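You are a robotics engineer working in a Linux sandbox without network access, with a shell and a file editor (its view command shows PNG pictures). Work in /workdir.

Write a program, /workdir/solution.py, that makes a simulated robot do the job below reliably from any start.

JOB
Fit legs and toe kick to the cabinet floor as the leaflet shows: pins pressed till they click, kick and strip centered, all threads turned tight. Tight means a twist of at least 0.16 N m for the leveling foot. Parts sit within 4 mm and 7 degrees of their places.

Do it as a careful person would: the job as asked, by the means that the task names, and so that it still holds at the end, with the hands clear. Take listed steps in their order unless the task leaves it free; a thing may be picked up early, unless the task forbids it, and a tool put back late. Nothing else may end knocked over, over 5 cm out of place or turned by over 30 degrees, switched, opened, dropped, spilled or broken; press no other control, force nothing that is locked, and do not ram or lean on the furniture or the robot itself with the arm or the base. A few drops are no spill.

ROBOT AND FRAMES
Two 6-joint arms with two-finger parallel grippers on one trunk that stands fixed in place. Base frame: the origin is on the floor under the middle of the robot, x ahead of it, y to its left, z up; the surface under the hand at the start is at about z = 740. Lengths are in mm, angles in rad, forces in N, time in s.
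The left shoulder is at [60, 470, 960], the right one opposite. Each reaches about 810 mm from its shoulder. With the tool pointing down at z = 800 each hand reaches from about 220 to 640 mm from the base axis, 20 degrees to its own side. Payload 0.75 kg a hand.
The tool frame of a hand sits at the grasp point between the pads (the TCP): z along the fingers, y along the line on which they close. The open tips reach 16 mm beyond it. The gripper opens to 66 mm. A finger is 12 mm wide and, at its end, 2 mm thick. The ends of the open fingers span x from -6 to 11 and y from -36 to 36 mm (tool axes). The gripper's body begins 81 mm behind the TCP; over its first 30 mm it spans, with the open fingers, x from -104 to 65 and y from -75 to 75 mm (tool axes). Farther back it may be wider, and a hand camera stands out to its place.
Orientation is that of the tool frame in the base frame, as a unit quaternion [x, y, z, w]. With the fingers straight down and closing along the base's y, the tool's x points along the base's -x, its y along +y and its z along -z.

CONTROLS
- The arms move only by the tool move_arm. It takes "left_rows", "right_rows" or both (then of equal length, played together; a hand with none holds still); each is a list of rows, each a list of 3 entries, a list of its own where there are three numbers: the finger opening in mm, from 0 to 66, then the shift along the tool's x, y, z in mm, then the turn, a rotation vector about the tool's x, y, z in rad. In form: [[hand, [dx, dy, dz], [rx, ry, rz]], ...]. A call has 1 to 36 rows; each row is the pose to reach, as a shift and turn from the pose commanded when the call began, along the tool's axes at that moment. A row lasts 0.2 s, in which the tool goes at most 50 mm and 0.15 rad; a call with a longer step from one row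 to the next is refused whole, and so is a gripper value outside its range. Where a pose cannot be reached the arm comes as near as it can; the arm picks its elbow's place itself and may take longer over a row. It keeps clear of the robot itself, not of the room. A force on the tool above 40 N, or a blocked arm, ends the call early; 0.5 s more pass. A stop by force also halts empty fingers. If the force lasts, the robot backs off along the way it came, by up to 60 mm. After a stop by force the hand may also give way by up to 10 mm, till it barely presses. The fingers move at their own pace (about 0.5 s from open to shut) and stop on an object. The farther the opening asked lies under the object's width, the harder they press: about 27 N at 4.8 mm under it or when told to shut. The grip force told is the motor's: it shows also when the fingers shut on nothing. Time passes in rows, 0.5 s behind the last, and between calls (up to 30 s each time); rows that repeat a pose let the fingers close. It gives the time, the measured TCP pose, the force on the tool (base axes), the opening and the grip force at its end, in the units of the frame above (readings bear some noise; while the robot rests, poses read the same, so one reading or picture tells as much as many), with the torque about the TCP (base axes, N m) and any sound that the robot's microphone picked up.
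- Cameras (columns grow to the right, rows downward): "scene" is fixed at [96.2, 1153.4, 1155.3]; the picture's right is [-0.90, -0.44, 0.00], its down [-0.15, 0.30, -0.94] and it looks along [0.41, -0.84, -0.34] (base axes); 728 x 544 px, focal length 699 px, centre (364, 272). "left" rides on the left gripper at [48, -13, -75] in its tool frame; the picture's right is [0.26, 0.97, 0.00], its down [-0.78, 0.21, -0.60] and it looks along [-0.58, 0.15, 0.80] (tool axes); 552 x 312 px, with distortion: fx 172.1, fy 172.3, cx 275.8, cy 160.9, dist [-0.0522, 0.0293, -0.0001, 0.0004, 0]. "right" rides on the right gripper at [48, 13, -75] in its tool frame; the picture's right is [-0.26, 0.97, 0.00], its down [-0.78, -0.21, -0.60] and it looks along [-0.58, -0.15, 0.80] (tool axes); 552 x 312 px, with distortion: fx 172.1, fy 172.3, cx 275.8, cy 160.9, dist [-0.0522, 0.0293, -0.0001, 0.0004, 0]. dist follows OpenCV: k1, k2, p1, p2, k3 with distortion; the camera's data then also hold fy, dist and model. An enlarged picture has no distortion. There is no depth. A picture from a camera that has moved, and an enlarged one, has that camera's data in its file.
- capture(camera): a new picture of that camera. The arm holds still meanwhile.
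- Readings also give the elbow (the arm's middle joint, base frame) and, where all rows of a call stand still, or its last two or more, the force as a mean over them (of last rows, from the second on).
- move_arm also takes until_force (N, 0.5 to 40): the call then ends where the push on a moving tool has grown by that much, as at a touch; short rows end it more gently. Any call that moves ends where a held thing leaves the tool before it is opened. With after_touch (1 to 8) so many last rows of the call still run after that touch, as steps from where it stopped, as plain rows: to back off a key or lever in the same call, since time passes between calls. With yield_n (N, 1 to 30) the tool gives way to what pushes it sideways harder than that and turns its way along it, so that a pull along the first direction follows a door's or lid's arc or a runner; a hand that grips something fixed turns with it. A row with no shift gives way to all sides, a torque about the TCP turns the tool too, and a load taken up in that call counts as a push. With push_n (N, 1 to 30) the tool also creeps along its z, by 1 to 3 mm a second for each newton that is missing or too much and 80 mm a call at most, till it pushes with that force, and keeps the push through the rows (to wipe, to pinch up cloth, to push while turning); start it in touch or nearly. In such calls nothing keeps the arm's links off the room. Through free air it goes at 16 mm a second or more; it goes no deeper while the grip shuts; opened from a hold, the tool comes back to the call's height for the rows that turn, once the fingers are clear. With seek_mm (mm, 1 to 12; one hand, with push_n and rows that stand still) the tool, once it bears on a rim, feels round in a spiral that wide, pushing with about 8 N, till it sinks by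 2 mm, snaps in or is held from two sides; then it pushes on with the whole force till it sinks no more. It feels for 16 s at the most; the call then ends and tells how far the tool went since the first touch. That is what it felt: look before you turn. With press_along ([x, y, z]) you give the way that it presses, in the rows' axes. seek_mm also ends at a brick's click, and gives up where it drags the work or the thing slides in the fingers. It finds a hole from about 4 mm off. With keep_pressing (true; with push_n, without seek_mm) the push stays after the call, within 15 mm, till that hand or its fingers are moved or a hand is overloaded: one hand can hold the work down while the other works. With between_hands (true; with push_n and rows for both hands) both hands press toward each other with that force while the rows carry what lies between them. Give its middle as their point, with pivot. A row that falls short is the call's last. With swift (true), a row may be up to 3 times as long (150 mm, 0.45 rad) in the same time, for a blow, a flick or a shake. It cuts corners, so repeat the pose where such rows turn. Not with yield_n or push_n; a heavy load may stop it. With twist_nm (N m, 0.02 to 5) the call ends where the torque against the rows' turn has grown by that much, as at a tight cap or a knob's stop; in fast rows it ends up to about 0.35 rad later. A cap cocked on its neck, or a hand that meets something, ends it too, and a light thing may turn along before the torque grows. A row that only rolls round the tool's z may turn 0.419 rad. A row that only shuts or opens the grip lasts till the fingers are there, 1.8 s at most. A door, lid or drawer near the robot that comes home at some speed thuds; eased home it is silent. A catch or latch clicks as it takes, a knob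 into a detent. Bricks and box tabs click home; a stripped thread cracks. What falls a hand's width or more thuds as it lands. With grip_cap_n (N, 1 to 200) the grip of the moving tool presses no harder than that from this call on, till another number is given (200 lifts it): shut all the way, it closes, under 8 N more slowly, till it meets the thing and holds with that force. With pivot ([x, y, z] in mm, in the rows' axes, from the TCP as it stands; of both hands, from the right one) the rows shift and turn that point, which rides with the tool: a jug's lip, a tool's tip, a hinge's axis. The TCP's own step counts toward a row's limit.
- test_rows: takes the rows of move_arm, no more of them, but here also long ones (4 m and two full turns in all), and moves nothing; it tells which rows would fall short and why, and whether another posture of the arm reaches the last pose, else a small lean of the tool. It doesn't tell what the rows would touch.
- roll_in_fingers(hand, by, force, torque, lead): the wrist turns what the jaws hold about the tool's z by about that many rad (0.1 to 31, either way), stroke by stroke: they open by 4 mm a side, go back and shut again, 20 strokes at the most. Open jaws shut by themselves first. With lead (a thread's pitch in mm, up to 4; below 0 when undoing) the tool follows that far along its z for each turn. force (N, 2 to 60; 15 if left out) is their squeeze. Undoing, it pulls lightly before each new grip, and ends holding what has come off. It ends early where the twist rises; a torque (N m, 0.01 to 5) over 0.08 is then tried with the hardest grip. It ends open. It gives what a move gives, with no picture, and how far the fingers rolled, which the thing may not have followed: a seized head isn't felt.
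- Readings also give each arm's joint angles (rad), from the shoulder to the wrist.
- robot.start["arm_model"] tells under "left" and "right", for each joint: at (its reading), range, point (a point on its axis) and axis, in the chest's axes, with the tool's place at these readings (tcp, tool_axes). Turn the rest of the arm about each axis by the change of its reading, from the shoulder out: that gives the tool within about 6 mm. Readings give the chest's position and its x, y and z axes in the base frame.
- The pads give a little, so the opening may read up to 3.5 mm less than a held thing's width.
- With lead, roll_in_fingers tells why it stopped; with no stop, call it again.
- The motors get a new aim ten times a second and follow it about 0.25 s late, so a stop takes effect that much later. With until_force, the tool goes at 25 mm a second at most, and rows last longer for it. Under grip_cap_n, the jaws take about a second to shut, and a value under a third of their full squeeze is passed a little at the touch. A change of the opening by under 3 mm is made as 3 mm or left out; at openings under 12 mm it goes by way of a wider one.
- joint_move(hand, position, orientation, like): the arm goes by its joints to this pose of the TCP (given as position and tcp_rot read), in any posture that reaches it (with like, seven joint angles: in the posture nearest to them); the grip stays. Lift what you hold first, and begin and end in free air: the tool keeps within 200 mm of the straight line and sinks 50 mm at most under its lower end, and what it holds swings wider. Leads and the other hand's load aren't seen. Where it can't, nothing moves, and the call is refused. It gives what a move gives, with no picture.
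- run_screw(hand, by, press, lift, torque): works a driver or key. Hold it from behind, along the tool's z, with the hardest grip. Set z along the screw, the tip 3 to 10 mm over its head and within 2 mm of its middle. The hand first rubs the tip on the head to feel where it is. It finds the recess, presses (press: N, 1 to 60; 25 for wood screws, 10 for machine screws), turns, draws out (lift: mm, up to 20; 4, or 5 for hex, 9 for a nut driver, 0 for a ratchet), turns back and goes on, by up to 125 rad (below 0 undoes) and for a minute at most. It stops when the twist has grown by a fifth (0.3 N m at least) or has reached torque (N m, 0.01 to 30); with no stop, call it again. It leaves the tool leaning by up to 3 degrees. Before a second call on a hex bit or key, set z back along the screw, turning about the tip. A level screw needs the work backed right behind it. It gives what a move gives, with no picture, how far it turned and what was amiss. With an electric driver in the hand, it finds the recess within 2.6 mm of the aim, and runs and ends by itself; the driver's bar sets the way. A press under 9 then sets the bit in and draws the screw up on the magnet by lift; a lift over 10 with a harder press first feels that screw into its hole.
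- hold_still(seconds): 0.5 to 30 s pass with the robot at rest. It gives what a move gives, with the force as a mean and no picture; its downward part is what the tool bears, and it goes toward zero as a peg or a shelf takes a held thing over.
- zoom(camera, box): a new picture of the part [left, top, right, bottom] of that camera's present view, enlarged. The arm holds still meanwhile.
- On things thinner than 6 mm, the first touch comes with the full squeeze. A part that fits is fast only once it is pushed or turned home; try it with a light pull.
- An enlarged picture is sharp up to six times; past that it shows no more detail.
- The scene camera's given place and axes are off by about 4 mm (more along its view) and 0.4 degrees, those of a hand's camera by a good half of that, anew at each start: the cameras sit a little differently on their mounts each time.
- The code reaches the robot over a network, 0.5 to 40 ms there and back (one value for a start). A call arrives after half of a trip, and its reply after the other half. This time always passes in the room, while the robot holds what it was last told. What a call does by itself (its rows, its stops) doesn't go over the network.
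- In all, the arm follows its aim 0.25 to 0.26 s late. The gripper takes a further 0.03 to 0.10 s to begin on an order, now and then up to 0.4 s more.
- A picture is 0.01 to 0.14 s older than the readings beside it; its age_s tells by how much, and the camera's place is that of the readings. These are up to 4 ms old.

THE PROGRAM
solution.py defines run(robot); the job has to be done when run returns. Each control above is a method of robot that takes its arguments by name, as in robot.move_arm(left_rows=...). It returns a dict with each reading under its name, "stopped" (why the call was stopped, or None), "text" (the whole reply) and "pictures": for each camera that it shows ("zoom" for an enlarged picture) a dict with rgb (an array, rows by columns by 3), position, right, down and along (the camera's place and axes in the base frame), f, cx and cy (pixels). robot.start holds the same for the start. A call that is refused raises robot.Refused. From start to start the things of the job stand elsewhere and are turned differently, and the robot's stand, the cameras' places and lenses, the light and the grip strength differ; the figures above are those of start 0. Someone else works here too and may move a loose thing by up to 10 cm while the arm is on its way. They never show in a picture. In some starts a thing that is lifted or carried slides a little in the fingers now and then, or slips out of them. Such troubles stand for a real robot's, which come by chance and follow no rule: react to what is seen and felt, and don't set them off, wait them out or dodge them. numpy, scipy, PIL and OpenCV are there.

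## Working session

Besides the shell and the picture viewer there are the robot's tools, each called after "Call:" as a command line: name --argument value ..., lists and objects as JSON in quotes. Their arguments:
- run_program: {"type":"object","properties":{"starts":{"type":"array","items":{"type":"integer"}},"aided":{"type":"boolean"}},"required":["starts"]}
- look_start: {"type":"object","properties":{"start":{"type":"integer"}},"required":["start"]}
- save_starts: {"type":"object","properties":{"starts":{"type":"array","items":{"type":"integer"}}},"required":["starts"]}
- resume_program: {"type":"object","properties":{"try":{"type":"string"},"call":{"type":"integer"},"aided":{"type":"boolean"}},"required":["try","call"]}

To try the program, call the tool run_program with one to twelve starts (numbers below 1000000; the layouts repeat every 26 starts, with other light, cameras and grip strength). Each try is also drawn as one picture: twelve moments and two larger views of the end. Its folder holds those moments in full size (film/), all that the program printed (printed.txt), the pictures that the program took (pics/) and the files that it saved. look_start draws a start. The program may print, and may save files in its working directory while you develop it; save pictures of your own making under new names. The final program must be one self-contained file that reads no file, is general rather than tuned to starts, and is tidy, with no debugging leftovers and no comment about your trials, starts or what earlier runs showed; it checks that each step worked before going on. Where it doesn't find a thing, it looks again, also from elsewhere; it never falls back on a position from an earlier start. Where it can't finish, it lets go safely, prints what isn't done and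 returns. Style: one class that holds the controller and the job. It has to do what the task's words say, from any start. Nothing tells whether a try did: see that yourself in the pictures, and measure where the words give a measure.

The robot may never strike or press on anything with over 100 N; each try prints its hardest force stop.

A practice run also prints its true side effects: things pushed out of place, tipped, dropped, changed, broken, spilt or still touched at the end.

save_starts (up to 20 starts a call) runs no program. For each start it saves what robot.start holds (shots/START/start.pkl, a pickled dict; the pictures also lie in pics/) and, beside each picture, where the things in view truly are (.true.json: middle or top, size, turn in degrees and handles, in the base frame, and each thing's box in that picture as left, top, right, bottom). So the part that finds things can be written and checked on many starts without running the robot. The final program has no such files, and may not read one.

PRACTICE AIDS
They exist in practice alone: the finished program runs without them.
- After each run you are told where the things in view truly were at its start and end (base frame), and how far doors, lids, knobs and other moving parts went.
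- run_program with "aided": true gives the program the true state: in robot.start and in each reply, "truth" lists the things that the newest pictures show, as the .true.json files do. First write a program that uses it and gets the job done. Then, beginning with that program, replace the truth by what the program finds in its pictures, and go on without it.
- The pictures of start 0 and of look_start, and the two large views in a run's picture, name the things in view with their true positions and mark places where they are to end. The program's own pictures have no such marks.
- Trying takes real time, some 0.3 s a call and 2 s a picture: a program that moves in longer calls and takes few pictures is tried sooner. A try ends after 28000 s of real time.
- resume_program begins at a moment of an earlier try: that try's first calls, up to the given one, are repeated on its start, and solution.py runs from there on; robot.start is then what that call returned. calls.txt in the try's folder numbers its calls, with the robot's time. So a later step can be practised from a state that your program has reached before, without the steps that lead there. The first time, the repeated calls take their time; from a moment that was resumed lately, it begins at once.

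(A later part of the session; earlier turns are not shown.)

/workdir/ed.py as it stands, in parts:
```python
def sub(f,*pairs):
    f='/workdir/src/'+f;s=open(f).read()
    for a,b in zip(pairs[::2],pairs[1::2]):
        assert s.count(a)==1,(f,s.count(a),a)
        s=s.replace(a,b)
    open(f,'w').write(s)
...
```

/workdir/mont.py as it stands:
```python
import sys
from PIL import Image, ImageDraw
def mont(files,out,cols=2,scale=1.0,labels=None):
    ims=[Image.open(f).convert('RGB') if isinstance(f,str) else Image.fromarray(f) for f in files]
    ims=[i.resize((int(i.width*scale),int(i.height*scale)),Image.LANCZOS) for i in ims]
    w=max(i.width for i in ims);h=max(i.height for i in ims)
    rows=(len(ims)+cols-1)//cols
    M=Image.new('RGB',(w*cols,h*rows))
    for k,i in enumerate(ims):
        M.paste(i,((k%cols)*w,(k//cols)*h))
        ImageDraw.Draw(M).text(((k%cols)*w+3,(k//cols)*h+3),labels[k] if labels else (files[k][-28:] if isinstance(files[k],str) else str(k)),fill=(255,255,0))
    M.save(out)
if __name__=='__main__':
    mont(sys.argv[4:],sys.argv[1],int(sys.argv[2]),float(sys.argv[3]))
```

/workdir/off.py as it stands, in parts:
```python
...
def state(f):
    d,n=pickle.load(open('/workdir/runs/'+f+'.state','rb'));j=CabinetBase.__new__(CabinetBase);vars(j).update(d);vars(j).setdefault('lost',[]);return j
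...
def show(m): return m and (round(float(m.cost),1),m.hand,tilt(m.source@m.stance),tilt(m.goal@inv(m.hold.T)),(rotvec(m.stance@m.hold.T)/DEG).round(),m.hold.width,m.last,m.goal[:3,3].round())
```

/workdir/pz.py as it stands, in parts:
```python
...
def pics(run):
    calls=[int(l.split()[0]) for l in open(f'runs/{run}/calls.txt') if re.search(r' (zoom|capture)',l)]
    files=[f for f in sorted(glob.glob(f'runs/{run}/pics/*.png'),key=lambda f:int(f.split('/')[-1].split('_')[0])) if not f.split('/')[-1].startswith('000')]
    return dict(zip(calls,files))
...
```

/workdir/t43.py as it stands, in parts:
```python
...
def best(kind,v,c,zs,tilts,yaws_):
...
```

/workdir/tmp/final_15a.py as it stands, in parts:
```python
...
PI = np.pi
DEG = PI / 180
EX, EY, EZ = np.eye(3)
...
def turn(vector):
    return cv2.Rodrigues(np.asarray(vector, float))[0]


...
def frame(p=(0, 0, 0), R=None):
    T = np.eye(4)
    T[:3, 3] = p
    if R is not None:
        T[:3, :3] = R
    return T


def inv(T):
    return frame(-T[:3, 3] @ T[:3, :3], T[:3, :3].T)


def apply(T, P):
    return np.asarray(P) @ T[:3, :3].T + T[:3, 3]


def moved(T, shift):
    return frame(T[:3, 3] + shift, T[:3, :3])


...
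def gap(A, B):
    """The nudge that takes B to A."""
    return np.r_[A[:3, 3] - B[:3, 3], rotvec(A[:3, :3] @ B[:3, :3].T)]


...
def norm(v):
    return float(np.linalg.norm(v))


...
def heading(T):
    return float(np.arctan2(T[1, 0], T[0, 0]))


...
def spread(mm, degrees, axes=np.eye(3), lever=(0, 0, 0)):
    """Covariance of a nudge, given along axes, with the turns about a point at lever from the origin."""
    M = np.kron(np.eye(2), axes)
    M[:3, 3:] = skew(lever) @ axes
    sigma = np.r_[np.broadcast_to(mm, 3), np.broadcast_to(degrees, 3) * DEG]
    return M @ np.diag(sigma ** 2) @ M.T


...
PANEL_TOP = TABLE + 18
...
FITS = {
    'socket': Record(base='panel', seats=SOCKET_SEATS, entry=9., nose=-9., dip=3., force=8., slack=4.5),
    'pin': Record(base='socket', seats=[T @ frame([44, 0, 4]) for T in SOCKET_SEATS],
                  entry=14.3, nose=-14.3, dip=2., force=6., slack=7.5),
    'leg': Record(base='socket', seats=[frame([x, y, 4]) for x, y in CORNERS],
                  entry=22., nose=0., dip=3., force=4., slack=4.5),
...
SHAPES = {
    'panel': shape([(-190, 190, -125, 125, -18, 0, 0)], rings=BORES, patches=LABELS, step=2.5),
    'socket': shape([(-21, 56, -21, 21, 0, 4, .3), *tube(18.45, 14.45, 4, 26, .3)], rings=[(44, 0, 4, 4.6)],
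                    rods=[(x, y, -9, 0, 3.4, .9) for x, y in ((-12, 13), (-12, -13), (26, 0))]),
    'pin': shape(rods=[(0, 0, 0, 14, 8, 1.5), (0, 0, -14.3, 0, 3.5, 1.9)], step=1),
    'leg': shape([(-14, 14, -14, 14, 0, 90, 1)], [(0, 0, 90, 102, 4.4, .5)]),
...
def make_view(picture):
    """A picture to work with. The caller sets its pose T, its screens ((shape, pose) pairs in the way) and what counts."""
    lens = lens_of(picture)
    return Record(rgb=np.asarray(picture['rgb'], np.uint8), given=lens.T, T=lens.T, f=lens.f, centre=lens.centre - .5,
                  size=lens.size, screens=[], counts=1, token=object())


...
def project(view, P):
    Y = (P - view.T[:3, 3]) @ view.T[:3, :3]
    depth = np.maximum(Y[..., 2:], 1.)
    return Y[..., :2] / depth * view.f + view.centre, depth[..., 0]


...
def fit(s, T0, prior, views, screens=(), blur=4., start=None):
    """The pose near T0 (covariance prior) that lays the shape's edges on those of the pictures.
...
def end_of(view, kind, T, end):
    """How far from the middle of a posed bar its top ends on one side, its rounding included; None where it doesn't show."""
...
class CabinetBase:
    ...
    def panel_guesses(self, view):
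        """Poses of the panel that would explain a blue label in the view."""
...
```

View /workdir/runs/051_start52/film.png

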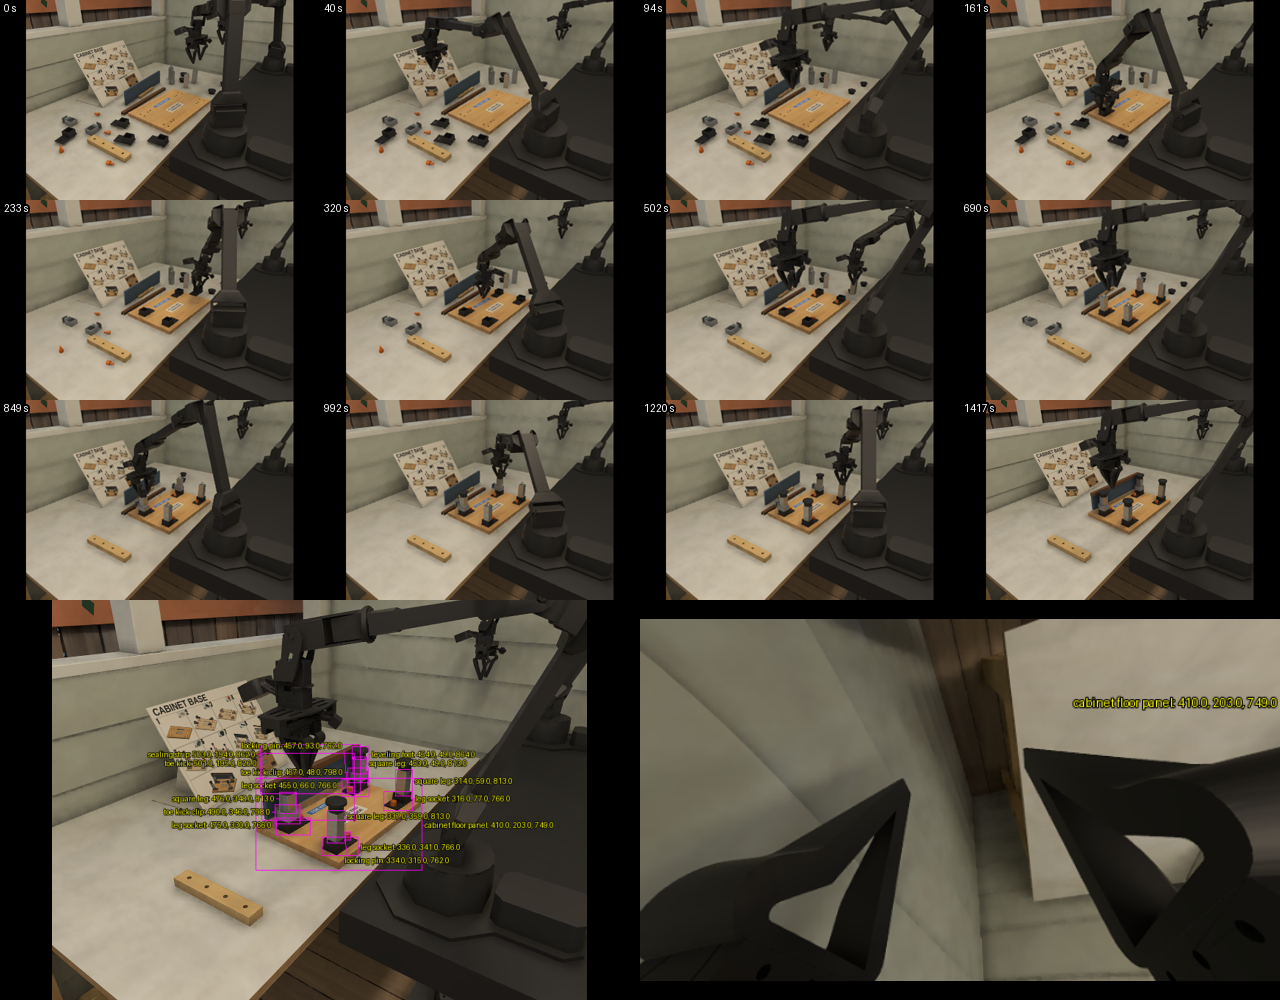

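```bash
cd /workdir && cat src/b_model.py && grep -n -A32 "^def end_of" src/*.py
```

```text
# ---------------------------------------------------------------- the things of the job

TABLE = 740.
PANEL_TOP = TABLE + 18
FOOT_TOP = PANEL_TOP + 118
LEVELS = (TABLE, PANEL_TOP, FOOT_TOP)
CORNERS = [(x, y) for y in (55, -85) for x in (-150, 150)]
SOCKET_SEATS = [frame([x, y, 0], turn(EZ * PI * (x > 0))) for x, y in CORNERS]
# For each kind, in the leaflet's order: what it goes to, its seats in the panel's frame, how far above the seat
# it meets its opening, the height of the point that meets it, the dip that shows it to be in, the force that
# takes it down, and how far above its seat it may then stay.
FITS = {
    'socket': Record(base='panel', seats=SOCKET_SEATS, entry=9., nose=-9., dip=3., force=8., slack=4.5),
    'pin': Record(base='socket', seats=[T @ frame([44, 0, 4]) for T in SOCKET_SEATS],
                  entry=14.3, nose=-14.3, dip=2., force=6., slack=7.5),
    'leg': Record(base='socket', seats=[frame([x, y, 4]) for x, y in CORNERS],
                  entry=22., nose=0., dip=3., force=4., slack=4.5),
    'clip': Record(base='leg', seats=[frame([x, y, 26]) for x, y in CORNERS[:2]],
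                   entry=68., nose=0., dip=3., force=4., slack=4.5),
    'foot': Record(base='leg', seats=[frame([x, y, 94]) for x, y in CORNERS],
                   entry=12., nose=0., dip=3., force=3., slack=8.2),
    'kick': Record(base='panel', seats=[frame([0, 89.85, 29.2])], entry=24.8, force=7.),
    'strip': Record(base='panel', seats=[frame([0, 89.85, 97.2])], entry=12., force=7.),
}
# Free places on the panel where a bar can be set down between two carries.
LANES = {'kick': frame([0, 8, 0]), 'strip': frame([0, -30, 0])}
THREAD_PITCH, THREAD_TRAVEL = 2., 5.
BORES = [(side * x, row + y, 0, 3.9) for side in (-1, 1) for row in (55, -85)
         for x, y in ((162, 13), (162, -13), (124, 0), (106, 0))]
LABELS = [(-65, 65, 53, 71, 0), (-55, 55, -40, 0, 0)]
SHAPES = {
    'panel': shape([(-190, 190, -125, 125, -18, 0, 0)], rings=BORES, patches=LABELS, step=2.5),
    'socket': shape([(-21, 56, -21, 21, 0, 4, .3), *tube(18.45, 14.45, 4, 26, .3)], rings=[(44, 0, 4, 4.6)],
                    rods=[(x, y, -9, 0, 3.4, .9) for x, y in ((-12, 13), (-12, -13), (26, 0))]),
    'pin': shape(rods=[(0, 0, 0, 14, 8, 1.5), (0, 0, -14.3, 0, 3.5, 1.9)], step=1),
    'leg': shape([(-14, 14, -14, 14, 0, 90, 1)], [(0, 0, 90, 102, 4.4, .5)]),
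    'clip': shape([*tube(18.5, 14.45, 0, 24, .3), (-14, 14, 18.5, 28.5, 0, 28, .7),
                   (-14, 14, 28.5, 41.2, 0, 3.2, .2), (-14, 14, 41.2, 45.8, 0, 28, .7)]),
    'foot': shape(rods=[(0, 0, 0, 16.3, 16.6, 0), (0, 0, 16.3, 24, 23, 1)]),
    'kick': shape([(-190, 190, -6, 6, 0, 80, 1)], step=3),
    'strip': shape([(-190, 190, -9.6, 9.6, 12, 16, .9), (-190, 190, 6.5, 9.6, 0, 12, .9),
                    (-190, 190, -9.6, -6.5, 0, 12, .9)], step=3),
    'block': shape([(-100, 100, -18, 18, 0, 20, 0)], rings=[(x, 0, 20, 4.2) for x in (-75, -25, 25, 75)], step=2.5),
    'stand': shape([(-80, 80, -17, 17, 0, 6, 0), (-80, 80, -17, -6.5, 6, 18, 0), (-80, 80, 6.5, 17, 6, 18, 0)], step=3),
    'leaflet': shape([(0, 3, -206, 206, 0, 295, 0)], step=4),
    'platform': shape([(-300, 172, -700, 700, 0, 835, 0)], [(60, y, 835, 990, 95, 0) for y in (-470, 470)], step=200),
}
MARKINGS = shape([(*label[:4], -1, 0, 0) for label in LABELS] + [(-190, 190, y - 1, y + 1, -18, 0, 0) for y in (-125, 125)]
                 + [(x - 1, x + 1, -125, 125, -18, 0, 0) for x in (-190, 190)], step=200)
LEAFLET_LEAN = turn(EY * 30 * DEG)
BODY = shape([(-30, 30, -77, 77, -108, -76, 0), (-115, -30, -25, 25, -140, -92, 0),
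              (30, 65, -30, 30, -105, -68, 0), (-35, 35, -35, 35, -230, -108, 0)], step=14)
PAD_X = 3.
FINGER_TIP = np.array([PAD_X, 0, 16])


@lru_cache(None)
def fingers(opening, grow=0.):
    """Both fingers in the tool frame, thickened by grow."""
    def level(side, x0, x1, thick, z):
        return (PAD_X + x0 - grow, PAD_X + x1 + grow, *sorted(side * np.array([opening / 2, opening / 2 + thick + grow])), z)
    return shape(wedges=[w for side in (-1, 1) for w in (
        (level(side, -22, 21, 25, -50), level(side, -5, 5, 2, 16 + grow)),
        (level(side, -26, 22, 26, -80), level(side, -22, 23, 26, -45)))], step=7)


def finger_tips(opening):
    tips = shape(wedges=[((PAD_X - 11, PAD_X + 12, *sorted(side * (opening / 2 + np.array([.8, 11.5]))), -14),
                          (PAD_X - 5, PAD_X + 5, *sorted(side * (opening / 2 + np.array([0, 1.7]))), 16))
                         for side in (-1, 1)], step=1)
    tips.edges = tips.edges[tips.edges[:, 2] > -6]
    return tips


def skin_points(s, spacing):
    """Points spread over the edges and faces of a shape."""
    points = [s.edges[:, :3], *s.corners]
    for c in s.corners:
        a, b = c[np.array(np.triu_indices(len(c), 1))[:, ::1 if len(c) == 8 else 5]]
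        points += [a + t * (b - a) for t in np.linspace(0, 1, 2 + int(np.ptp(c, axis=0).max() / spacing))]
    points = np.vstack(points)
    return points[np.unique(np.round(points / spacing), axis=0, return_index=True)[1]]


@lru_cache(None)
def hand_points(opening):
    jaws = fingers(opening)
    return np.vstack([skin_points(BODY, 16), *BODY.corners, skin_points(jaws, 7), *jaws.corners])


@lru_cache(None)
def part_points(kind):
    s = SHAPES[kind]
    return np.vstack([skin_points(s, 7 if s.radius < 100 else 12), *s.corners])


# ---------------------------------------------------------------- arm kinematics

SIDE = {'left': 1, 'right': -1}
OTHER = {'left': 'right', 'right': 'left'}
UPPER_ARM, FOREARM, HAND, ELBOW_SET = np.hypot(300, 59.55), 300., 199.8, np.arctan2(59.55, 300)
LOWEST_JOINTS = np.array([-2., -1.2, .33, -2.3, .25, -2.9])
HIGHEST_JOINTS = np.array([2., 1.21, 3., 2.3, 2.1, 2.9])
# How far each joint trails its aim by friction and by weight (rad), and how stiff it is (N m per rad).
PLAY = np.array([2.7, 6.3, 7, 3, 3.5, 2.5]) / 1000
PLAY_UNDER_WEIGHT = np.array([0, .9, 0, 0, 0, 0]) / 1000
SAG = np.array([0, -2.3, -2.2, -12, -6, 0]) / 1000
STIFFNESS = np.array([55., 265, 250, 25, 90, 10])
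MIDDLE_JOINTS = np.array([.6, .4, 1.5, 0, 1.2, .5])


def shoulder(hand):
    return np.array([60., 470. * SIDE[hand], 960.])


def chain(hand, q):
    """Tool pose, joint axes and points on them, for joint angles q."""
    mirror = -SIDE[hand]
    base = turn(EZ * mirror * q[0])
    arm = base @ turn(EY * (q[1] + q[2] - PI / 2))
    rolled = arm @ turn(EX * mirror * q[3])
    R = rolled @ turn(EY * q[4]) @ turn(EX * mirror * q[5]) @ turn(EY * PI / 2)
    root = shoulder(hand)
    elbow = root + base @ [np.sin(q[1] + ELBOW_SET), 0, np.cos(q[1] + ELBOW_SET)] * UPPER_ARM
    wrist = elbow + arm[:, 0] * FOREARM
    axes = np.array([mirror * EZ, base[:, 1], base[:, 1], mirror * arm[:, 0], rolled[:, 1], mirror * R[:, 2]])
    return frame(wrist + R[:, 2] * HAND, R), axes, np.array([root, root, elbow, wrist, wrist, wrist])


def forward(hand, q):
    return chain(hand, q)[0]


def inverse(hand, T):
    """Joint angles for tool poses with the elbow up; beyond reach the arm is left stretched."""
    mirror = -SIDE[hand]
    x, y, z = np.moveaxis(T[..., :3, 3] - T[..., :3, 2] * HAND - shoulder(hand), -1, 0)
    d = np.clip(np.sqrt(x * x + y * y + z * z), 50, UPPER_ARM + FOREARM - 1e-6)
    swing = np.arctan2(y, x)
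    rise = np.arccos((UPPER_ARM ** 2 + d * d - FOREARM ** 2) / (2 * UPPER_ARM * d))
    bend = np.arccos((d * d - UPPER_ARM ** 2 - FOREARM ** 2) / (2 * UPPER_ARM * FOREARM))
    q1, q2 = np.arctan2(np.hypot(x, y), z) - rise - ELBOW_SET, bend + ELBOW_SET
    c, s, cp, sp = np.cos(swing), np.sin(swing), np.sin(q1 + q2), -np.cos(q1 + q2)
    axes = np.moveaxis(np.array([[c * cp, s * cp, -sp], [-s, c, 0 * c], [c * sp, s * sp, cp]]), (0, 1), (-2, -1))
    M = axes @ T[..., :3, :3]
    return np.stack([mirror * swing, q1, q2, mirror * np.arctan2(M[..., 1, 2], -M[..., 2, 2]),
                     np.arccos(np.clip(M[..., 0, 2], -1, 1)), mirror * np.arctan2(M[..., 0, 1], -M[..., 0, 0])], -1)


def weight_on(hand, q):
    """The torque of the arm's own weight on each joint, to scale."""
    T, axes, points = chain(hand, q)
    masses = ((points[1] + points[2]) / 2, (points[2] + points[3]) / 2, T[:3, 3] - 120 * T[:3, 2])
    return sum(((c - points)[:, 1::-1] * axes[:, :2] * [-1, 1]).sum(1) * (np.arange(6) <= last)
               for c, last in zip(masses, (1, 2, 4))) / 110


def joint_error(hand, q, error):
    """True minus read joint angles; error holds offsets, gains and sag under the arm's weight."""
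    return error[:6] + error[6:12] * (q - MIDDLE_JOINTS) + error[12:18] * weight_on(hand, q)


def pointing(yaw, tilt=0., roll=0.):
    """Tool axes: fingers down, turned by yaw, their tips swung forward by tilt and to the left by roll."""
    return turn(EZ * yaw) @ turn(-EY * tilt) @ turn(EX * roll) @ np.diag([-1., 1, -1])

src/d_find.py:241:def end_of(view, kind, T, end):
src/d_find.py-242-    """How far from the middle of a posed bar its top ends on one side, its rounding included; None where it doesn't show."""
src/d_find.py-243-    x = np.arange(172, 245, .25)
src/d_find.py-244-    lines = np.array([np.c_[end * x, 0 * x + y, 0 * x + SHAPES[kind].high[2]] for y in (-2, 0, 2)])
src/d_find.py-245-    uv = project(view, apply(T, lines))[0]
src/d_find.py-246-    colour = np.log(sample(smoothed(view), uv).mean(0) + 8)
src/d_find.py-247-    jump = np.linalg.norm(colour[10:] - colour[:-10], axis=1) * in_picture(view, uv).all(0)[10:]
src/d_find.py-248-    first = np.argmax(jump > .25)
src/d_find.py-249-    if jump[first] > .25 and unscreened(view, apply(T, lines[1, :first + 20])).all():
src/d_find.py-250-        inner, outer = (np.exp(colour[np.clip(first + k, 0, len(x) - 1)]) for k in (-2, 18))
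src/d_find.py-251-        share = np.clip((outer - np.exp(colour[first:first + 18])) @ (outer - inner) / norm(outer - inner) ** 2, 0, 1)
src/d_find.py-252-        return x[first] + .25 * share.sum() + .55
src/d_find.py-253-    return None
src/d_find.py-254-
src/d_find.py-255-
src/d_find.py-256-def find_leaflet(views, kick, screens):
src/d_find.py-257-    poses = [frame([max(kick[0], 650) + 75, kick[1], TABLE], turn(EZ * yaw * DEG) @ LEAFLET_LEAN) for yaw in range(-12, 13, 3)]
src/d_find.py-258-    T = best_votes('leaflet', poses, views, square(95, 150, 5), 6, screens)[0][1]
src/d_find.py-259-    return agree('leaflet', T, views, screens, 8)
src/d_find.py-260-
src/d_find.py-261-
src/d_find.py-262-def screens_of(things):
src/d_find.py-263-    return [(SHAPES[thing.kind], thing.T) for thing in things if thing.kind != 'platform']
src/d_find.py-264-
src/d_find.py-265-
src/d_find.py-266-def distances(thing, z):
src/d_find.py-267-    """How far the cells of the table, at a height, lie from a thing."""
src/d_find.py-268-    return distance(SHAPES[thing.kind], apply(inv(thing.T), GRID.reshape(-1, 3) + EZ * z)).reshape(GRID.shape[:2])
src/d_find.py-269-
src/d_find.py-270-
src/d_find.py-271-def hot_spots(kind, warm, things):
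src/d_find.py-272-    """The warmest places of a map of the table, away from the known things."""
src/d_find.py-273-    warm, spots = cv2.GaussianBlur(warm, (0, 0), 1 if kind == 'pin' else 2.5), []
```

```bash
cd /workdir && cat off.py pz.py; cat t51.py | head -60; ls runs/051_start52/pics | tail -20; tail -45 runs/051_start52/calls.txt | cut -c1-200
```

```text
# offline: load a state without a robot
import glob,os,sys
os.chdir('/workdir/tmp')
exec(''.join(open(f).read() for f in sorted(glob.glob('/workdir/src/[a-y]_*.py')))+open('/workdir/dbg.py').read())
def state(f):
    d,n=pickle.load(open('/workdir/runs/'+f+'.state','rb'));j=CabinetBase.__new__(CabinetBase);vars(j).update(d);vars(j).setdefault('lost',[]);return j
def tilt(T): return round(np.degrees(angle_between(T[:3,2],-EZ)))
def show(m): return m and (round(float(m.cost),1),m.hand,tilt(m.source@m.stance),tilt(m.goal@inv(m.hold.T)),(rotvec(m.stance@m.hold.T)/DEG).round(),m.hold.width,m.last,m.goal[:3,3].round())
# python3 pz.py RUN call call ... : montage of the zoom pictures taken at (or last before) these calls
import sys,glob,re
import numpy as np
from PIL import Image
from mont import mont
def pics(run):
    calls=[int(l.split()[0]) for l in open(f'runs/{run}/calls.txt') if re.search(r' (zoom|capture)',l)]
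    files=[f for f in sorted(glob.glob(f'runs/{run}/pics/*.png'),key=lambda f:int(f.split('/')[-1].split('_')[0])) if not f.split('/')[-1].startswith('000')]
    return dict(zip(calls,files))
if __name__=='__main__':
    fs=[];ls=[]
    for a in sys.argv[1:]:
        if not a.isdigit(): P=pics(a);run=a;continue
        c=max(k for k in P if k<=int(a));im=Image.open(P[c]).convert('RGB');im.thumbnail((552,312));fs.append(np.array(im));ls.append(f'{run} #{c}')
    mont(fs,'tmp/m.jpg',3,1.0,ls)
import json,re,sys,glob
from pz import pics
runs=[r.split('/')[1] for r in sorted(glob.glob('runs/04[357]_start*'))][int(sys.argv[1])::2]
PICS={r:{c:'/workdir/'+f for c,f in pics(r).items()} for r in runs}
exec(open('/workdir/off.py').read())
def load(r,c):
    f=PICS[r][c];d=json.load(open(f.replace('.png','.json')));d['rgb']=cv2.imread(f)[...,::-1];v=make_view(d);v.n=c;return v
j=state('045_start40/survey')
def face_end(view,T,z):
    x=np.arange(178,205,.25);lines=np.array([np.c_[-x,0*x-6,0*x+z+k] for k in(-2,0,2)])
    c=np.log(sample(smoothed(view),project(view,apply(T,lines))[0]).mean(0)+8).mean(1)
    a,b=np.exp(c[:8]).mean(),np.exp(c[-8:]).mean()
    return x[0]+.25*np.clip((b-np.exp(c))/(b-a),0,1).sum()+.5
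for r in runs:
    cs=sorted(PICS[r])[-9:];last=load(r,cs[-1]);out=[]
    for c in cs:
        v=load(r,c)
        if norm(gap(v.T,last.T)[:3])>15 or abs(v.f-last.f)>1: continue
        best=Record(score=0,seen=0)
        parts=lambda T:[(SHAPES[k],T@FITS[k].seats[s]) for k in('socket','leg','clip','foot','kick','strip') for s in range(len(FITS[k].seats))]
        for n in (r,'043_start23','045_start40'):
            try: P0=state(n+'/survey').panel.T
            except Exception: continue
            for g in list(j.panel_guesses(v))+[P0]:
                if abs(np.sin(heading(g))+1)<.1:
                    f=fit(SHAPES['panel'],g,spread(30,5),[v],parts(g),14);f=fit(SHAPES['panel'],f.T,spread(10,3),[v],parts(f.T),4)
                    if f.score*f.seen>best.score*best.seen: best=f
        if best.score<.5: out.append('#%d nopanel'%c);continue
        Tp=best.T;K=Tp@FITS['kick'].seats[0]
        scr=[p for p in parts(Tp) if p[0] not in(SHAPES['kick'],SHAPES['strip'])]
        k=fit(SHAPES['kick'],K@frame(R=turn(-EX*2*DEG)),spread([3,1.5,1],[2,.15,.3],Tp[:3,:3]),[v],scr+[(SHAPES['strip'],Tp@FITS['strip'].seats[0]@frame([0,y,0])) for y in(0,5)],5)
        out.append('#%d %.1f/%.1f'%(c,(inv(K)@k.T)[0,3],190-face_end(v,K@frame([0,(inv(K)@k.T)[1,3],(inv(K)@k.T)[2,3]],(inv(K)@k.T)[:3,:3]),50)))
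    print(r,*out,flush=True)
918_zoom.json
918_zoom.png
924_zoom.json
924_zoom.png
927_zoom.json
927_zoom.png
942_zoom.json
942_zoom.png
954_zoom.json
954_zoom.png
958_zoom.json
958_zoom.png
962_zoom.json
962_zoom.png
965_zoom.json
965_zoom.png
979_zoom.json
979_zoom.png
993_zoom.json
993_zoom.png
891 1344.5 s move_arm
892 1345.6 s move_arm
893 1346.3 s move_arm
894 1347.8 s move_arm
895 1351.4 s move_arm
896 1351.4 s zoom
897 1355.6 s move_arm
898 1356.8 s move_arm
899 1356.8 s zoom
900 1358.2 s move_arm
901 1359.1 s move_arm
902 1360.5 s move_arm
903 1360.5 s zoom
904 1363.5 s move_arm
905 1364.6 s move_arm
906 1364.7 s zoom
907 1366.5 s move_arm
908 1368.0 s move_arm
909 1369.2 s move_arm
910 1370.9 s move_arm
911 1373.7 s move_arm
912 1376.6 s move_arm
913 1377.8 s move_arm
914 1378.9 s move_arm
915 1380.2 s move_arm
916 1381.2 s move_arm
917 1382.1 s move_arm
918 1383.3 s move_arm
919 1386.9 s move_arm
920 1386.9 s zoom
921 1391.0 s move_arm
922 1392.2 s move_arm
923 1393.5 s move_arm
924 1394.4 s move_arm
925 1396.4 s move_arm
926 1397.4 s move_arm
927 1398.6 s move_arm
928 1401.9 s move_arm
929 1407.8 s move_arm
930 1408.8 s move_arm
931 1409.7 s move_arm
932 1410.9 s move_arm
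933 1414.4 s move_arm
934 1414.5 s zoom
935 1416.8 s move_arm
```

```bash
cd /workdir && cat > chk2.py <<'E'
# rows: start | panel | 4 sockets | 4 legs | 2 clips | kick | strip   (x y each)
import numpy as np,sys
from scipy.optimize import least_squares
NOM={'s':[(x,y) for x in(-132.5,132.5) for y in(55,-85)],'l':[(x,y) for x in(-150,150) for y in(55,-85)],'c':[(x,55+13.65) for x in(-150,150)]}
for l in sys.stdin:
    s,*g=l.split('|');P,S,L,C,K,T=[np.array(a.split(),float).reshape(-1,2) for a in g]
    def loc(p,q):
        X=np.array([np.cos(p[2]),np.sin(p[2])]);Y=np.array([-X[1],X[0]]);d=q-p[:2];return np.c_[d@X,d@Y]
    def res(p):
        r=[loc(p,P)[0]*1.5]
        for k,Q,w in(('s',S,1),('l',L,.7),('c',C,.5)):
            for q in loc(p,Q):
                N=np.array(NOM[k]);r.append(w*(q-N[np.argmin(np.linalg.norm(N-q,axis=1))]))
        return np.concatenate(r)
    p=least_squares(res,[*P[0],-np.pi/2]).x
    k,t=loc(p,K)[0]-[0,89.85],loc(p,T)[0]-[0,89.85]
    print(s,'yaw %.2f rms %.2f'%(np.degrees(p[2]),res(p).std()),'kick',k.round(1),'|%.1f|'%np.linalg.norm(k),'strip',t.round(1),'|%.1f|'%np.linalg.norm(t),'strip-kick',(t-k).round(1),'|%.1f|'%np.linalg.norm(t-k))
E
cat > tmp/r051.txt <<'E'
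52|410 203|336 341 475 330 455 66 316 77|453 49 337 359 476 348 314 59|467 48 490 346|501 195|503 194
54|417 98|332 231 471 -35 471 230 332 -34|471 248 332 249 471 -52 332 -52|485 249 484 -52|507 98|509 98
56|404 220|316 90 456 86 322 355 462 352|316 72 323 372 455 68 462 369|469 68 476 369|495 218|497 218
58|413 178|319 52 476 307 337 316 458 42|456 25 477 324 318 34 338 334|490 323 470 24|503 172|504 169
60|346 147|399 280 259 278 402 15 263 13|263 -5 398 297 260 295 402 -2|416 -2 412 297|436 149|438 146
62|400 164|313 32 316 298 452 30 456 295|456 313 313 15 317 315 452 13|466 13 470 313|490 164|492 162
64|352 53|272 188 401 -82 262 -76 412 183|412 200 401 -99 273 206 261 -94|414 -99 426 200|442 48|444 47
65|338 36|253 -96 392 169 392 -96 253 169|392 -114 253 187 392 186 252 -113|405 -114 406 187|428 37|430 33
75|404 127|448 264 308 252 469 0 330 -12|446 281 308 270 331 -29 471 -17|484 -16 459 282|494 134|496 133
96|416 102|330 234 470 234 471 -30 332 -31|469 252 471 -48 330 252 331 -49|485 -48 483 251|506 103|507 101
E
python3 chk2.py < tmp/r051.txt
cat > t52.py <<'E'
import json,re,sys,glob
from pz import pics
runs=[r.split('/')[1] for r in sorted(glob.glob('runs/051_start*'))][int(sys.argv[1])::2]
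PICS={r:{c:'/workdir/'+f for c,f in pics(r).items()} for r in runs}
exec(open('/workdir/off.py').read())
def load(r,c):
    f=PICS[r][c];d=json.load(open(f.replace('.png','.json')));d['rgb']=cv2.imread(f)[...,::-1];v=make_view(d);v.n=c;return v
j=state('045_start40/survey')
parts=lambda T,ks=('socket','leg','clip','foot','kick','strip'):[(SHAPES[k],T@FITS[k].seats[s]) for k in ks for s in range(len(FITS[k].seats))]
TR={l.split('|')[0]:np.array(l.split('|')[1].split(),float) for l in open('/workdir/tmp/r051.txt')}
keep={}
for r in runs:
    c=sorted(PICS[r])[-1];v=load(r,c);best=Record(score=0,seen=0)
    P0=frame([*TR[r.split('start')[1]],PANEL_TOP],turn(-EZ*PI/2))
    for g in list(j.panel_guesses(v))+[P0]:
        if abs(np.sin(heading(g))+1)<.1:
            f=fit(SHAPES['panel'],g,spread(30,5),[v],parts(g),14);f=fit(SHAPES['panel'],f.T,spread(10,3),[v],parts(f.T),4)
            if f.score*f.seen>best.score*best.seen: best=f
    if best.score<.5: print(r,'nopanel');continue
    Tp=best.T;place=FITS['strip'].seats[0];others=parts(Tp,('socket','leg','clip','foot','kick'))
    leans=[frame([0,y,0],turn(-EX*a*DEG)) for y,a in((0,0),(3,1),(6,2),(-3,-1))]
    prior=spread([.3,1.5,1],[2.5,.15,.3],Tp[:3,:3])
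    found=max((fit(SHAPES['strip'],Tp@place@l,prior,[v],others,4) for l in leans),key=lambda f:f.score)
    L=end_of(v,'strip',found.T,-1);e=gap(inv(Tp@place)@found.T@frame([-((L or 190)-190),0,0]),frame())
    print(r,c,'panel %.2f strip %.2f'%(best.score,found.score),'L',L and round(L,1),'off',e[:3].round(1),'rot',(e[3:]/DEG).round(1),'cam',apply(inv(Tp),v.T[:3,3]).round(),flush=True)
    keep[r]=(c,Tp,found.T)
pickle.dump(keep,open('/workdir/tmp/t52_%s.pkl'%sys.argv[1],'wb'))
E
(python3 t52.py 0 > tmp/o0.txt 2>&1 & python3 t52.py 1 > tmp/o1.txt 2>&1; wait); sort tmp/o0.txt tmp/o1.txt
```

```text
52 yaw -94.38 rms 0.32 kick [0.6 1.3] |1.4| strip [1.5 3.3] |3.6| strip-kick [0.8 2.1] |2.2|
54 yaw -90.07 rms 0.41 kick [-0.   0.6] |0.6| strip [-0.   2.6] |2.6| strip-kick [-0.  2.] |2.0|
56 yaw -91.34 rms 0.30 kick [0.  1.2] |1.2| strip [-0.   3.2] |3.2| strip-kick [-0.  2.] |2.0|
58 yaw -93.90 rms 0.37 kick [-0.   0.9] |0.9| strip [2.9 2.1] |3.6| strip-kick [2.9 1.2] |3.2|
60 yaw -89.24 rms 0.36 kick [-1.1  0.4] |1.2| strip [1.9 2.3] |3.0| strip-kick [3. 2.] |3.6|
62 yaw -90.79 rms 0.37 kick [-1.5  0.6] |1.6| strip [0.5 2.7] |2.7| strip-kick [2. 2.] |2.8|
64 yaw -92.24 rms 0.28 kick [1.2 0.5] |1.3| strip [2.2 2.5] |3.3| strip-kick [0.9 2. ] |2.2|
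65 yaw -90.07 rms 0.38 kick [-0.7  0.6] |1.0| strip [3.3 2.6] |4.2| strip-kick [4. 2.] |4.5|
75 yaw -85.31 rms 0.33 kick [0.6 0.6] |0.9| strip [1.8 2.5] |3.1| strip-kick [1.2 1.9] |2.2|
96 yaw -89.71 rms 0.35 kick [-0.7  0.5] |0.9| strip [1.3 1.5] |2.0| strip-kick [2. 1.] |2.2|
051_start52 934 panel 0.75 strip 0.47 L 199.3 off [-9.4 -2.2 -0. ] rot [-0.5 -0.1  1.6] cam [-200.   59.  315.]
051_start54 1015 panel 0.58 strip 0.62 L None off [-0.   1.5  0.4] rot [-4.3  0.  -0.2] cam [-62.  44. 401.]
051_start56 938 panel 0.91 strip 0.87 L 190.8 off [-0.9 -1.5 -0.6] rot [ 0.6 -0.   0.1] cam [-144.    4.  330.]
051_start58 861 panel 0.95 strip 0.87 L 189.8 off [ 0.3 -0.2 -1.2] rot [ 0.2 -0.   0. ] cam [-141.   13.  329.]
051_start60 932 panel 0.96 strip 0.86 L 190.6 off [-0.6  0.8 -0.9] rot [-0.5 -0.   0. ] cam [-147.   18.  329.]
051_start62 972 panel 0.94 strip 0.94 L 191.0 off [-1.  -0.7 -0.6] rot [ 0.1 -0.   0. ] cam [-142.    4.  329.]
051_start64 921 panel 0.95 strip 0.80 L 188.7 off [ 1.3  0.2 -1. ] rot [-0.4 -0.   0. ] cam [-140.   19.  331.]
051_start65 1018 panel 0.90 strip 0.79 L 189.6 off [ 0.4 -1.6 -1. ] rot [ 0.7 -0.   0. ] cam [-143.    6.  330.]
051_start75 914 panel 0.94 strip 0.87 L 189.8 off [ 0.6  1.6 -1.6] rot [-1.1 -0.   0.1] cam [-147.   18.  331.]
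051_start96 1039 panel 0.73 strip 0.34 L 174.4 off [15.6  6.6  0. ] rot [-2.5 -0.  -0.2] cam [-158.  116.  274.]
```

```bash
cd /workdir && cat > t53.py <<'E'
import json,re,sys,glob
from pz import pics
from mont import mont
runs=[r.split('/')[1] for r in sorted(glob.glob('runs/051_start*'))]
PICS={r:{c:'/workdir/'+f for c,f in pics(r).items()} for r in runs}
exec(open('/workdir/off.py').read())
def load(r,c):
    f=PICS[r][c];d=json.load(open(f.replace('.png','.json')));d['rgb']=cv2.imread(f)[...,::-1];v=make_view(d);v.n=c;v.raw=d['rgb'];return v
K={**pickle.load(open('t52_0.pkl','rb')),**pickle.load(open('t52_1.pkl','rb'))}
fs=[];ls=[]
for r in runs:
    c,Tp,T=K[r];v=load(r,c)
    xs=np.arange(-210,-160,.125);ys=np.arange(20,-20,-.125)
    X,Y=np.meshgrid(xs,ys);P=apply(T,np.stack([X,Y,0*X+16],-1).reshape(-1,3));uv=project(v,P)[0].reshape(*X.shape,2).astype(np.float32)
    im=cv2.remap(np.ascontiguousarray(v.raw),uv[...,0],uv[...,1],cv2.INTER_CUBIC)
    im=(255*(im/255.)**.55).astype(np.uint8);im[::8,160]=(255,0,0)
    fs.append(im);ls.append(r)
for r in ('051_start65','051_start52'):
    fs.append(cv2.resize(np.ascontiguousarray(load(r,K[r][0]).raw),(400,320)));ls.append(r)
mont(fs,'/workdir/tmp/m.jpg',4,1.0,ls)
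E
python3 t53.py; grep -n -A14 "def overlook" src/*.py; grep -n -A8 "^def smoothed\|^def sample\|^def unscreened" src/*.py
```

```text
src/g_look.py:48:    def overlook(self, hand, aim, reach=330., yaw=0., tilt=0., roll=0.):
src/g_look.py-49-        """Go to look down on a point, leaning more where the arm is short, and take a wide picture."""
src/g_look.py-50-        away = np.asarray(aim) - shoulder(hand)
src/g_look.py-51-        outward = np.cross(unit(away * [1, 1, 0]), EZ)
src/g_look.py-52-        for lean in np.array([0, 8, 16, 24, 32, 40, -10, -20]) * DEG:
src/g_look.py-53-            goal = self.viewpoint(hand, aim, reach, turn(outward * lean) @ pointing(yaw, tilt, roll))
src/g_look.py-54-            if self.joints_for(hand, goal) is not None and self.clearance(apply(goal, self.bulk(hand))) > 25:
src/g_look.py-55-                self.travel(hand, goal)
src/g_look.py-56-                size = self.arms[hand].lens.size
src/g_look.py-57-                return self.snap(hand, size[[0, 1, 0, 1]] * [.24, 0, .76, .52])
src/g_look.py-58-        return None
src/g_look.py-59-
src/g_look.py-60-    # ------------------------------------------------------------ calibration
src/g_look.py-61-
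src/g_look.py-62-    def measure_fingers(self, hand):
src/c_vis.py:44:def smoothed(view):
src/c_vis.py-45-    return cv2.GaussianBlur(view.rgb.astype(np.float32), (0, 0), .7)
src/c_vis.py-46-
src/c_vis.py-47-
src/c_vis.py-48-@recent(4)
src/c_vis.py-49-def gradients(view):
src/c_vis.py-50-    """The picture's slopes along its columns and rows, and their size in its grain."""
src/c_vis.py-51-    image = smoothed(view)
src/c_vis.py-52-    gx, gy = (cv2.Sobel(image, -1, *d, scale=1 / 8) for d in ((1, 0), (0, 1)))
--
src/c_vis.py:73:def sample(image, uv):
src/c_vis.py-74-    uv = uv.astype(np.float32)
src/c_vis.py-75-    return cv2.remap(image, uv[..., 0], uv[..., 1], cv2.INTER_LINEAR, borderMode=cv2.BORDER_REPLICATE)
src/c_vis.py-76-
src/c_vis.py-77-
src/c_vis.py:78:def unscreened(view, P, screens=()):
src/c_vis.py-79-    free = np.ones(len(P), bool)
src/c_vis.py-80-    for s, T in [*view.screens, *screens]:
src/c_vis.py-81-        back = inv(T)
src/c_vis.py-82-        free &= ~hidden(s, apply(back, P), apply(back, view.T[:3, 3]))
src/c_vis.py-83-    return free
src/c_vis.py-84-
src/c_vis.py-85-
src/c_vis.py-86-def visible_edges(view, s, T, screens=()):
```

View /workdir/tmp/m.jpg

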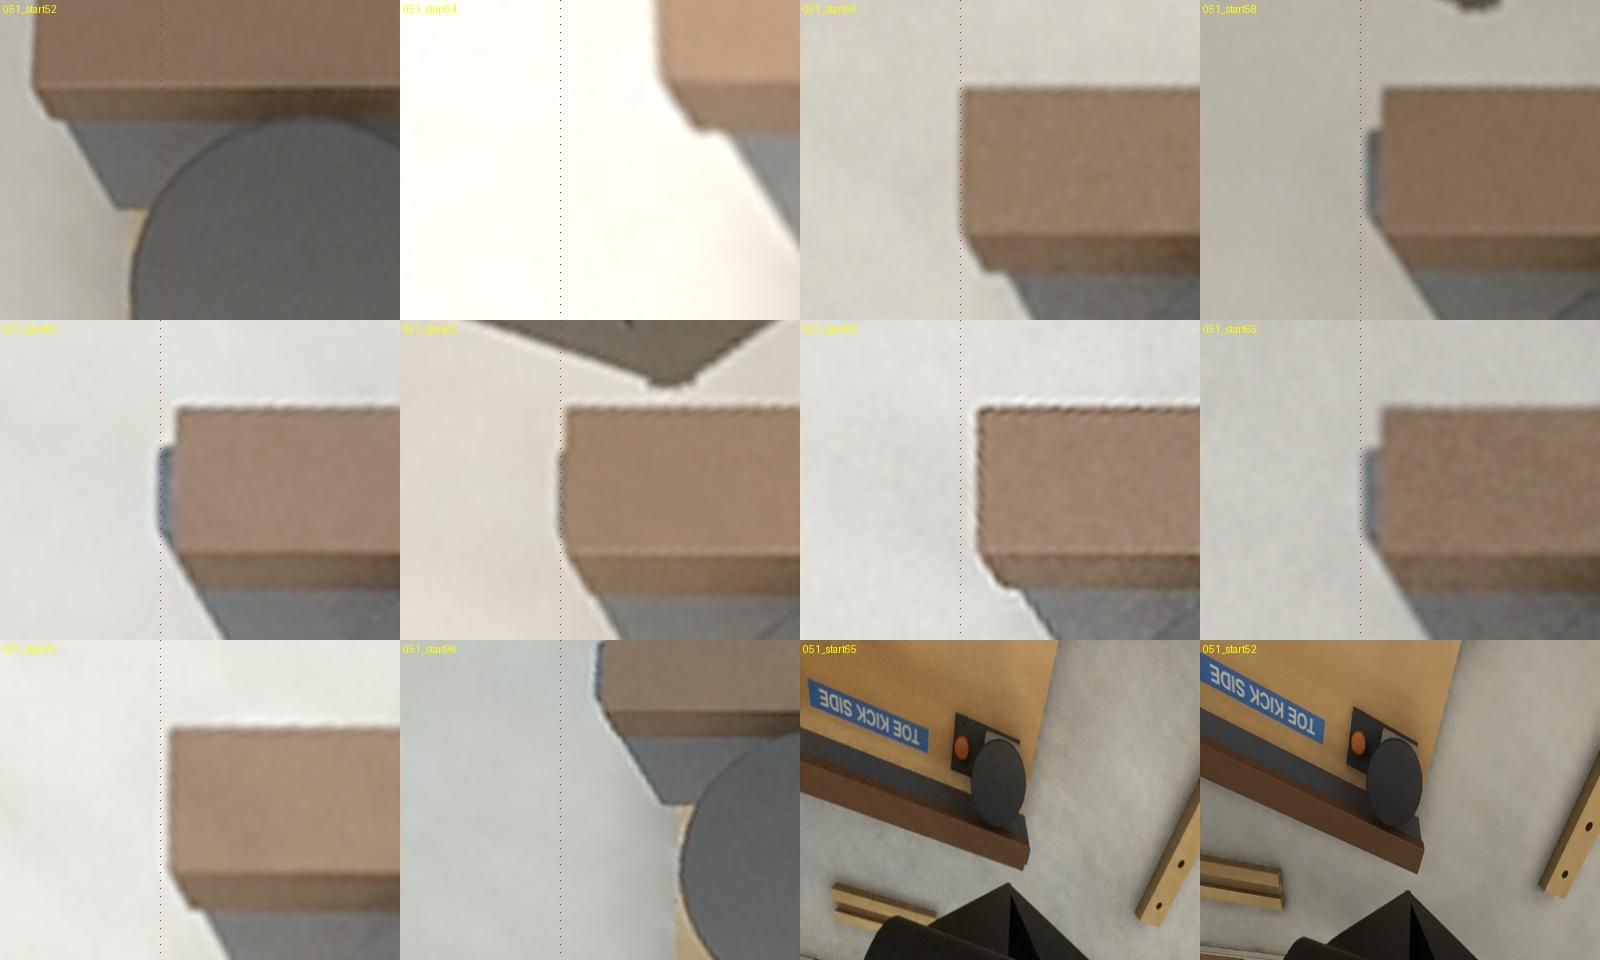

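```bash
cd /workdir && PYTHONPATH=. python3 - <<'E'
from ed import sub
sub('d_find.py', '''    """How far from the middle of a posed bar its top ends on one side, its rounding included; None where it doesn't show."""
    x = np.arange(172, 245, .25)
    lines = np.array([np.c_[end * x, 0 * x + y, 0 * x + SHAPES[kind].high[2]] for y in (-2, 0, 2)])
''', '''    """How far from the middle of a posed bar its top ends on one side, its rounding included; None where it doesn't show.

    The strip is followed along its far wall, since under its middle the kick may stand out and pass for it.
    """
    x, far = np.arange(172, 245, .25), -np.sign(apply(inv(T), view.T[:3, 3])[1])
    lines = np.array([np.c_[end * x, 0 * x + y, 0 * x + SHAPES[kind].high[2]]
                      for y in (far * np.array([5.8, 6.5, 7.2]) if kind == 'strip' else (-2, 0, 2))])
''')
E
cat > t54.py <<'E'
import json,re,sys,glob
from pz import pics
runs=[r.split('/')[1] for r in sorted(glob.glob('runs/051_start*'))][int(sys.argv[1])::2]
PICS={r:{c:'/workdir/'+f for c,f in pics(r).items()} for r in runs}
exec(open('/workdir/off.py').read())
def load(r,c):
    f=PICS[r][c];d=json.load(open(f.replace('.png','.json')));d['rgb']=cv2.imread(f)[...,::-1];v=make_view(d);v.n=c;return v
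j=state('045_start40/survey')
parts=lambda T,ks=('socket','leg','clip','foot','kick','strip'):[(SHAPES[k],T@FITS[k].seats[s]) for k in ks for s in range(len(FITS[k].seats))]
TR={l.split('|')[0]:np.array(l.split('|')[1].split(),float) for l in open('/workdir/tmp/r051.txt')}
YAW=dict(zip('52 54 56 58 60 62 64 65 75 96'.split(),(-94.38,-90.07,-91.34,-93.9,-89.24,-90.79,-92.24,-90.07,-85.31,-89.71)))
TRUE=dict(zip('52 54 56 58 60 62 64 65 75 96'.split(),((1.5,3.3),(0,2.6),(0,3.2),(2.9,2.1),(1.9,2.3),(.5,2.7),(2.2,2.5),(3.3,2.6),(1.8,2.5),(1.3,1.5))))
def old_end(view,T,end): 
    h=SHAPES['kick'].high[2];return end_of(view,'kick',T@frame([0,0,16-h]),end)
keep={}
for r in runs:
    s=r.split('start')[1];cs=sorted(PICS[r]);last=load(r,cs[-1])
    for c in cs[-6:]:
        v=load(r,c)
        if norm(gap(v.T,last.T)[:3])>15 or abs(v.f-last.f)>1: continue
        best=Record(score=0,seen=0)
        P0=frame([*TR[s],PANEL_TOP],turn(EZ*YAW[s]*DEG))
        for dx,dy in product((-24,-12,0,12,24),repeat=2):
            g=moved(P0,[dx,dy,0])
            f=fit(SHAPES['panel'],g,spread(15,3),[v],parts(g),14);f=fit(SHAPES['panel'],f.T,spread(10,3),[v],parts(f.T),4)
            if f.score*f.seen>best.score*best.seen: best=f
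            if best.score>.88: break
        Tp=best.T;place=FITS['strip'].seats[0];others=parts(Tp,('socket','leg','clip','foot','kick'))
        leans=[frame([0,y,0],turn(-EX*a*DEG)) for y,a in((0,0),(3,1),(6,2),(-3,-1))]
        prior=spread([.3,1.5,1],[2.5,.15,.3],Tp[:3,:3])
        found=max((fit(SHAPES['strip'],Tp@place@l,prior,[v],others,4) for l in leans),key=lambda f:f.score)
        e=gap(inv(Tp@place)@found.T,frame())
        L,L0=end_of(v,'strip',found.T,-1),old_end(v,found.T,-1)
        print(r,c,'panel %.2f strip %.2f'%(best.score,found.score),'along new',L and round(e[0]+190-L,1),'old',L0 and round(e[0]+190-L0,1),'out %.1f'%e[1],'true',TRUE[s] if c==cs[-1] else '',flush=True)
E
(timeout 280 python3 t54.py 0 > tmp/o0.txt 2>&1 & timeout 280 python3 t54.py 1 > tmp/o1.txt 2>&1; wait); sort -s -k1,1 tmp/o0.txt tmp/o1.txt
```

```text
051_start52 896 panel 0.91 strip 0.47 along new 1.1 old 1.2 out -6.7 true 
051_start52 920 panel 0.96 strip 0.89 along new -4.0 old -4.1 out 0.9 true 
051_start52 934 panel 0.96 strip 0.93 along new 0.1 old 0.1 out 0.5 true (1.5, 3.3)
051_start54 974 panel 0.92 strip 0.43 along new 16.1 old None out 2.5 true 
051_start54 999 panel 0.95 strip 0.92 along new -1.4 old -1.4 out 1.6 true 
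051_start54 1015 panel 0.94 strip 0.93 along new -1.3 old -1.2 out -1.6 true (0, 2.6)
051_start56 907 panel 0.89 strip 0.87 along new -0.5 old -0.5 out -6.7 true 
051_start56 923 panel 0.90 strip 0.85 along new -1.7 old -1.7 out -6.8 true 
051_start56 938 panel 0.89 strip 0.86 along new -1.7 old -1.8 out -7.8 true (0, 3.2)
051_start58 821 panel 0.91 strip 0.41 along new None old None out 2.3 true 
051_start58 846 panel 0.96 strip 0.91 along new 0.6 old 0.1 out 1.0 true 
051_start58 861 panel 0.91 strip 0.86 along new -2.4 old -4.1 out 2.0 true (2.9, 2.1)
051_start60 890 panel 0.94 strip 0.49 along new -0.3 old -0.1 out -5.9 true 
051_start60 917 panel 0.92 strip 0.89 along new 0.8 old 0.2 out -0.8 true 
051_start60 932 panel 0.77 strip 0.58 along new 9.6 old 12.9 out -3.8 true (1.9, 2.3)
051_start62 957 panel 0.95 strip 0.91 along new -0.4 old -0.9 out 1.3 true 
051_start62 972 panel 0.93 strip 0.93 along new -0.8 old -1.7 out -5.5 true (0.5, 2.7)
051_start64 880 panel 0.90 strip 0.46 along new 1.2 old 1.4 out -3.4 true 
051_start64 905 panel 0.94 strip 0.81 along new -2.8 old -2.9 out 1.0 true 
051_start64 921 panel 0.94 strip 0.81 along new 1.3 old 1.2 out 0.0 true (2.2, 2.5)
051_start65 987 panel 0.92 strip 0.79 along new -3.4 old -3.4 out 1.4 true 
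051_start65 1003 panel 0.91 strip 0.80 along new 2.6 old 1.9 out -2.4 true 
051_start65 1018 panel 0.90 strip 0.79 along new 1.9 old 0.8 out -2.0 true (3.3, 2.6)
051_start75 875 panel 0.95 strip 0.49 along new 0.3 old 0.5 out -4.8 true 
051_start75 899 panel 0.96 strip 0.88 along new -0.5 old -0.6 out 2.6 true 
051_start75 914 panel 0.95 strip 0.88 along new 0.6 old 0.6 out 1.6 true (1.8, 2.5)
051_start96 998 panel 0.92 strip 0.48 along new -1.0 old -0.8 out -4.7 true 
051_start96 1023 panel 0.96 strip 0.86 along new -3.8 old -3.9 out 2.5 true 
051_start96 1039 panel 0.95 strip 0.88 along new 1.0 old -0.2 out 0.2 true (1.3, 1.5)
```

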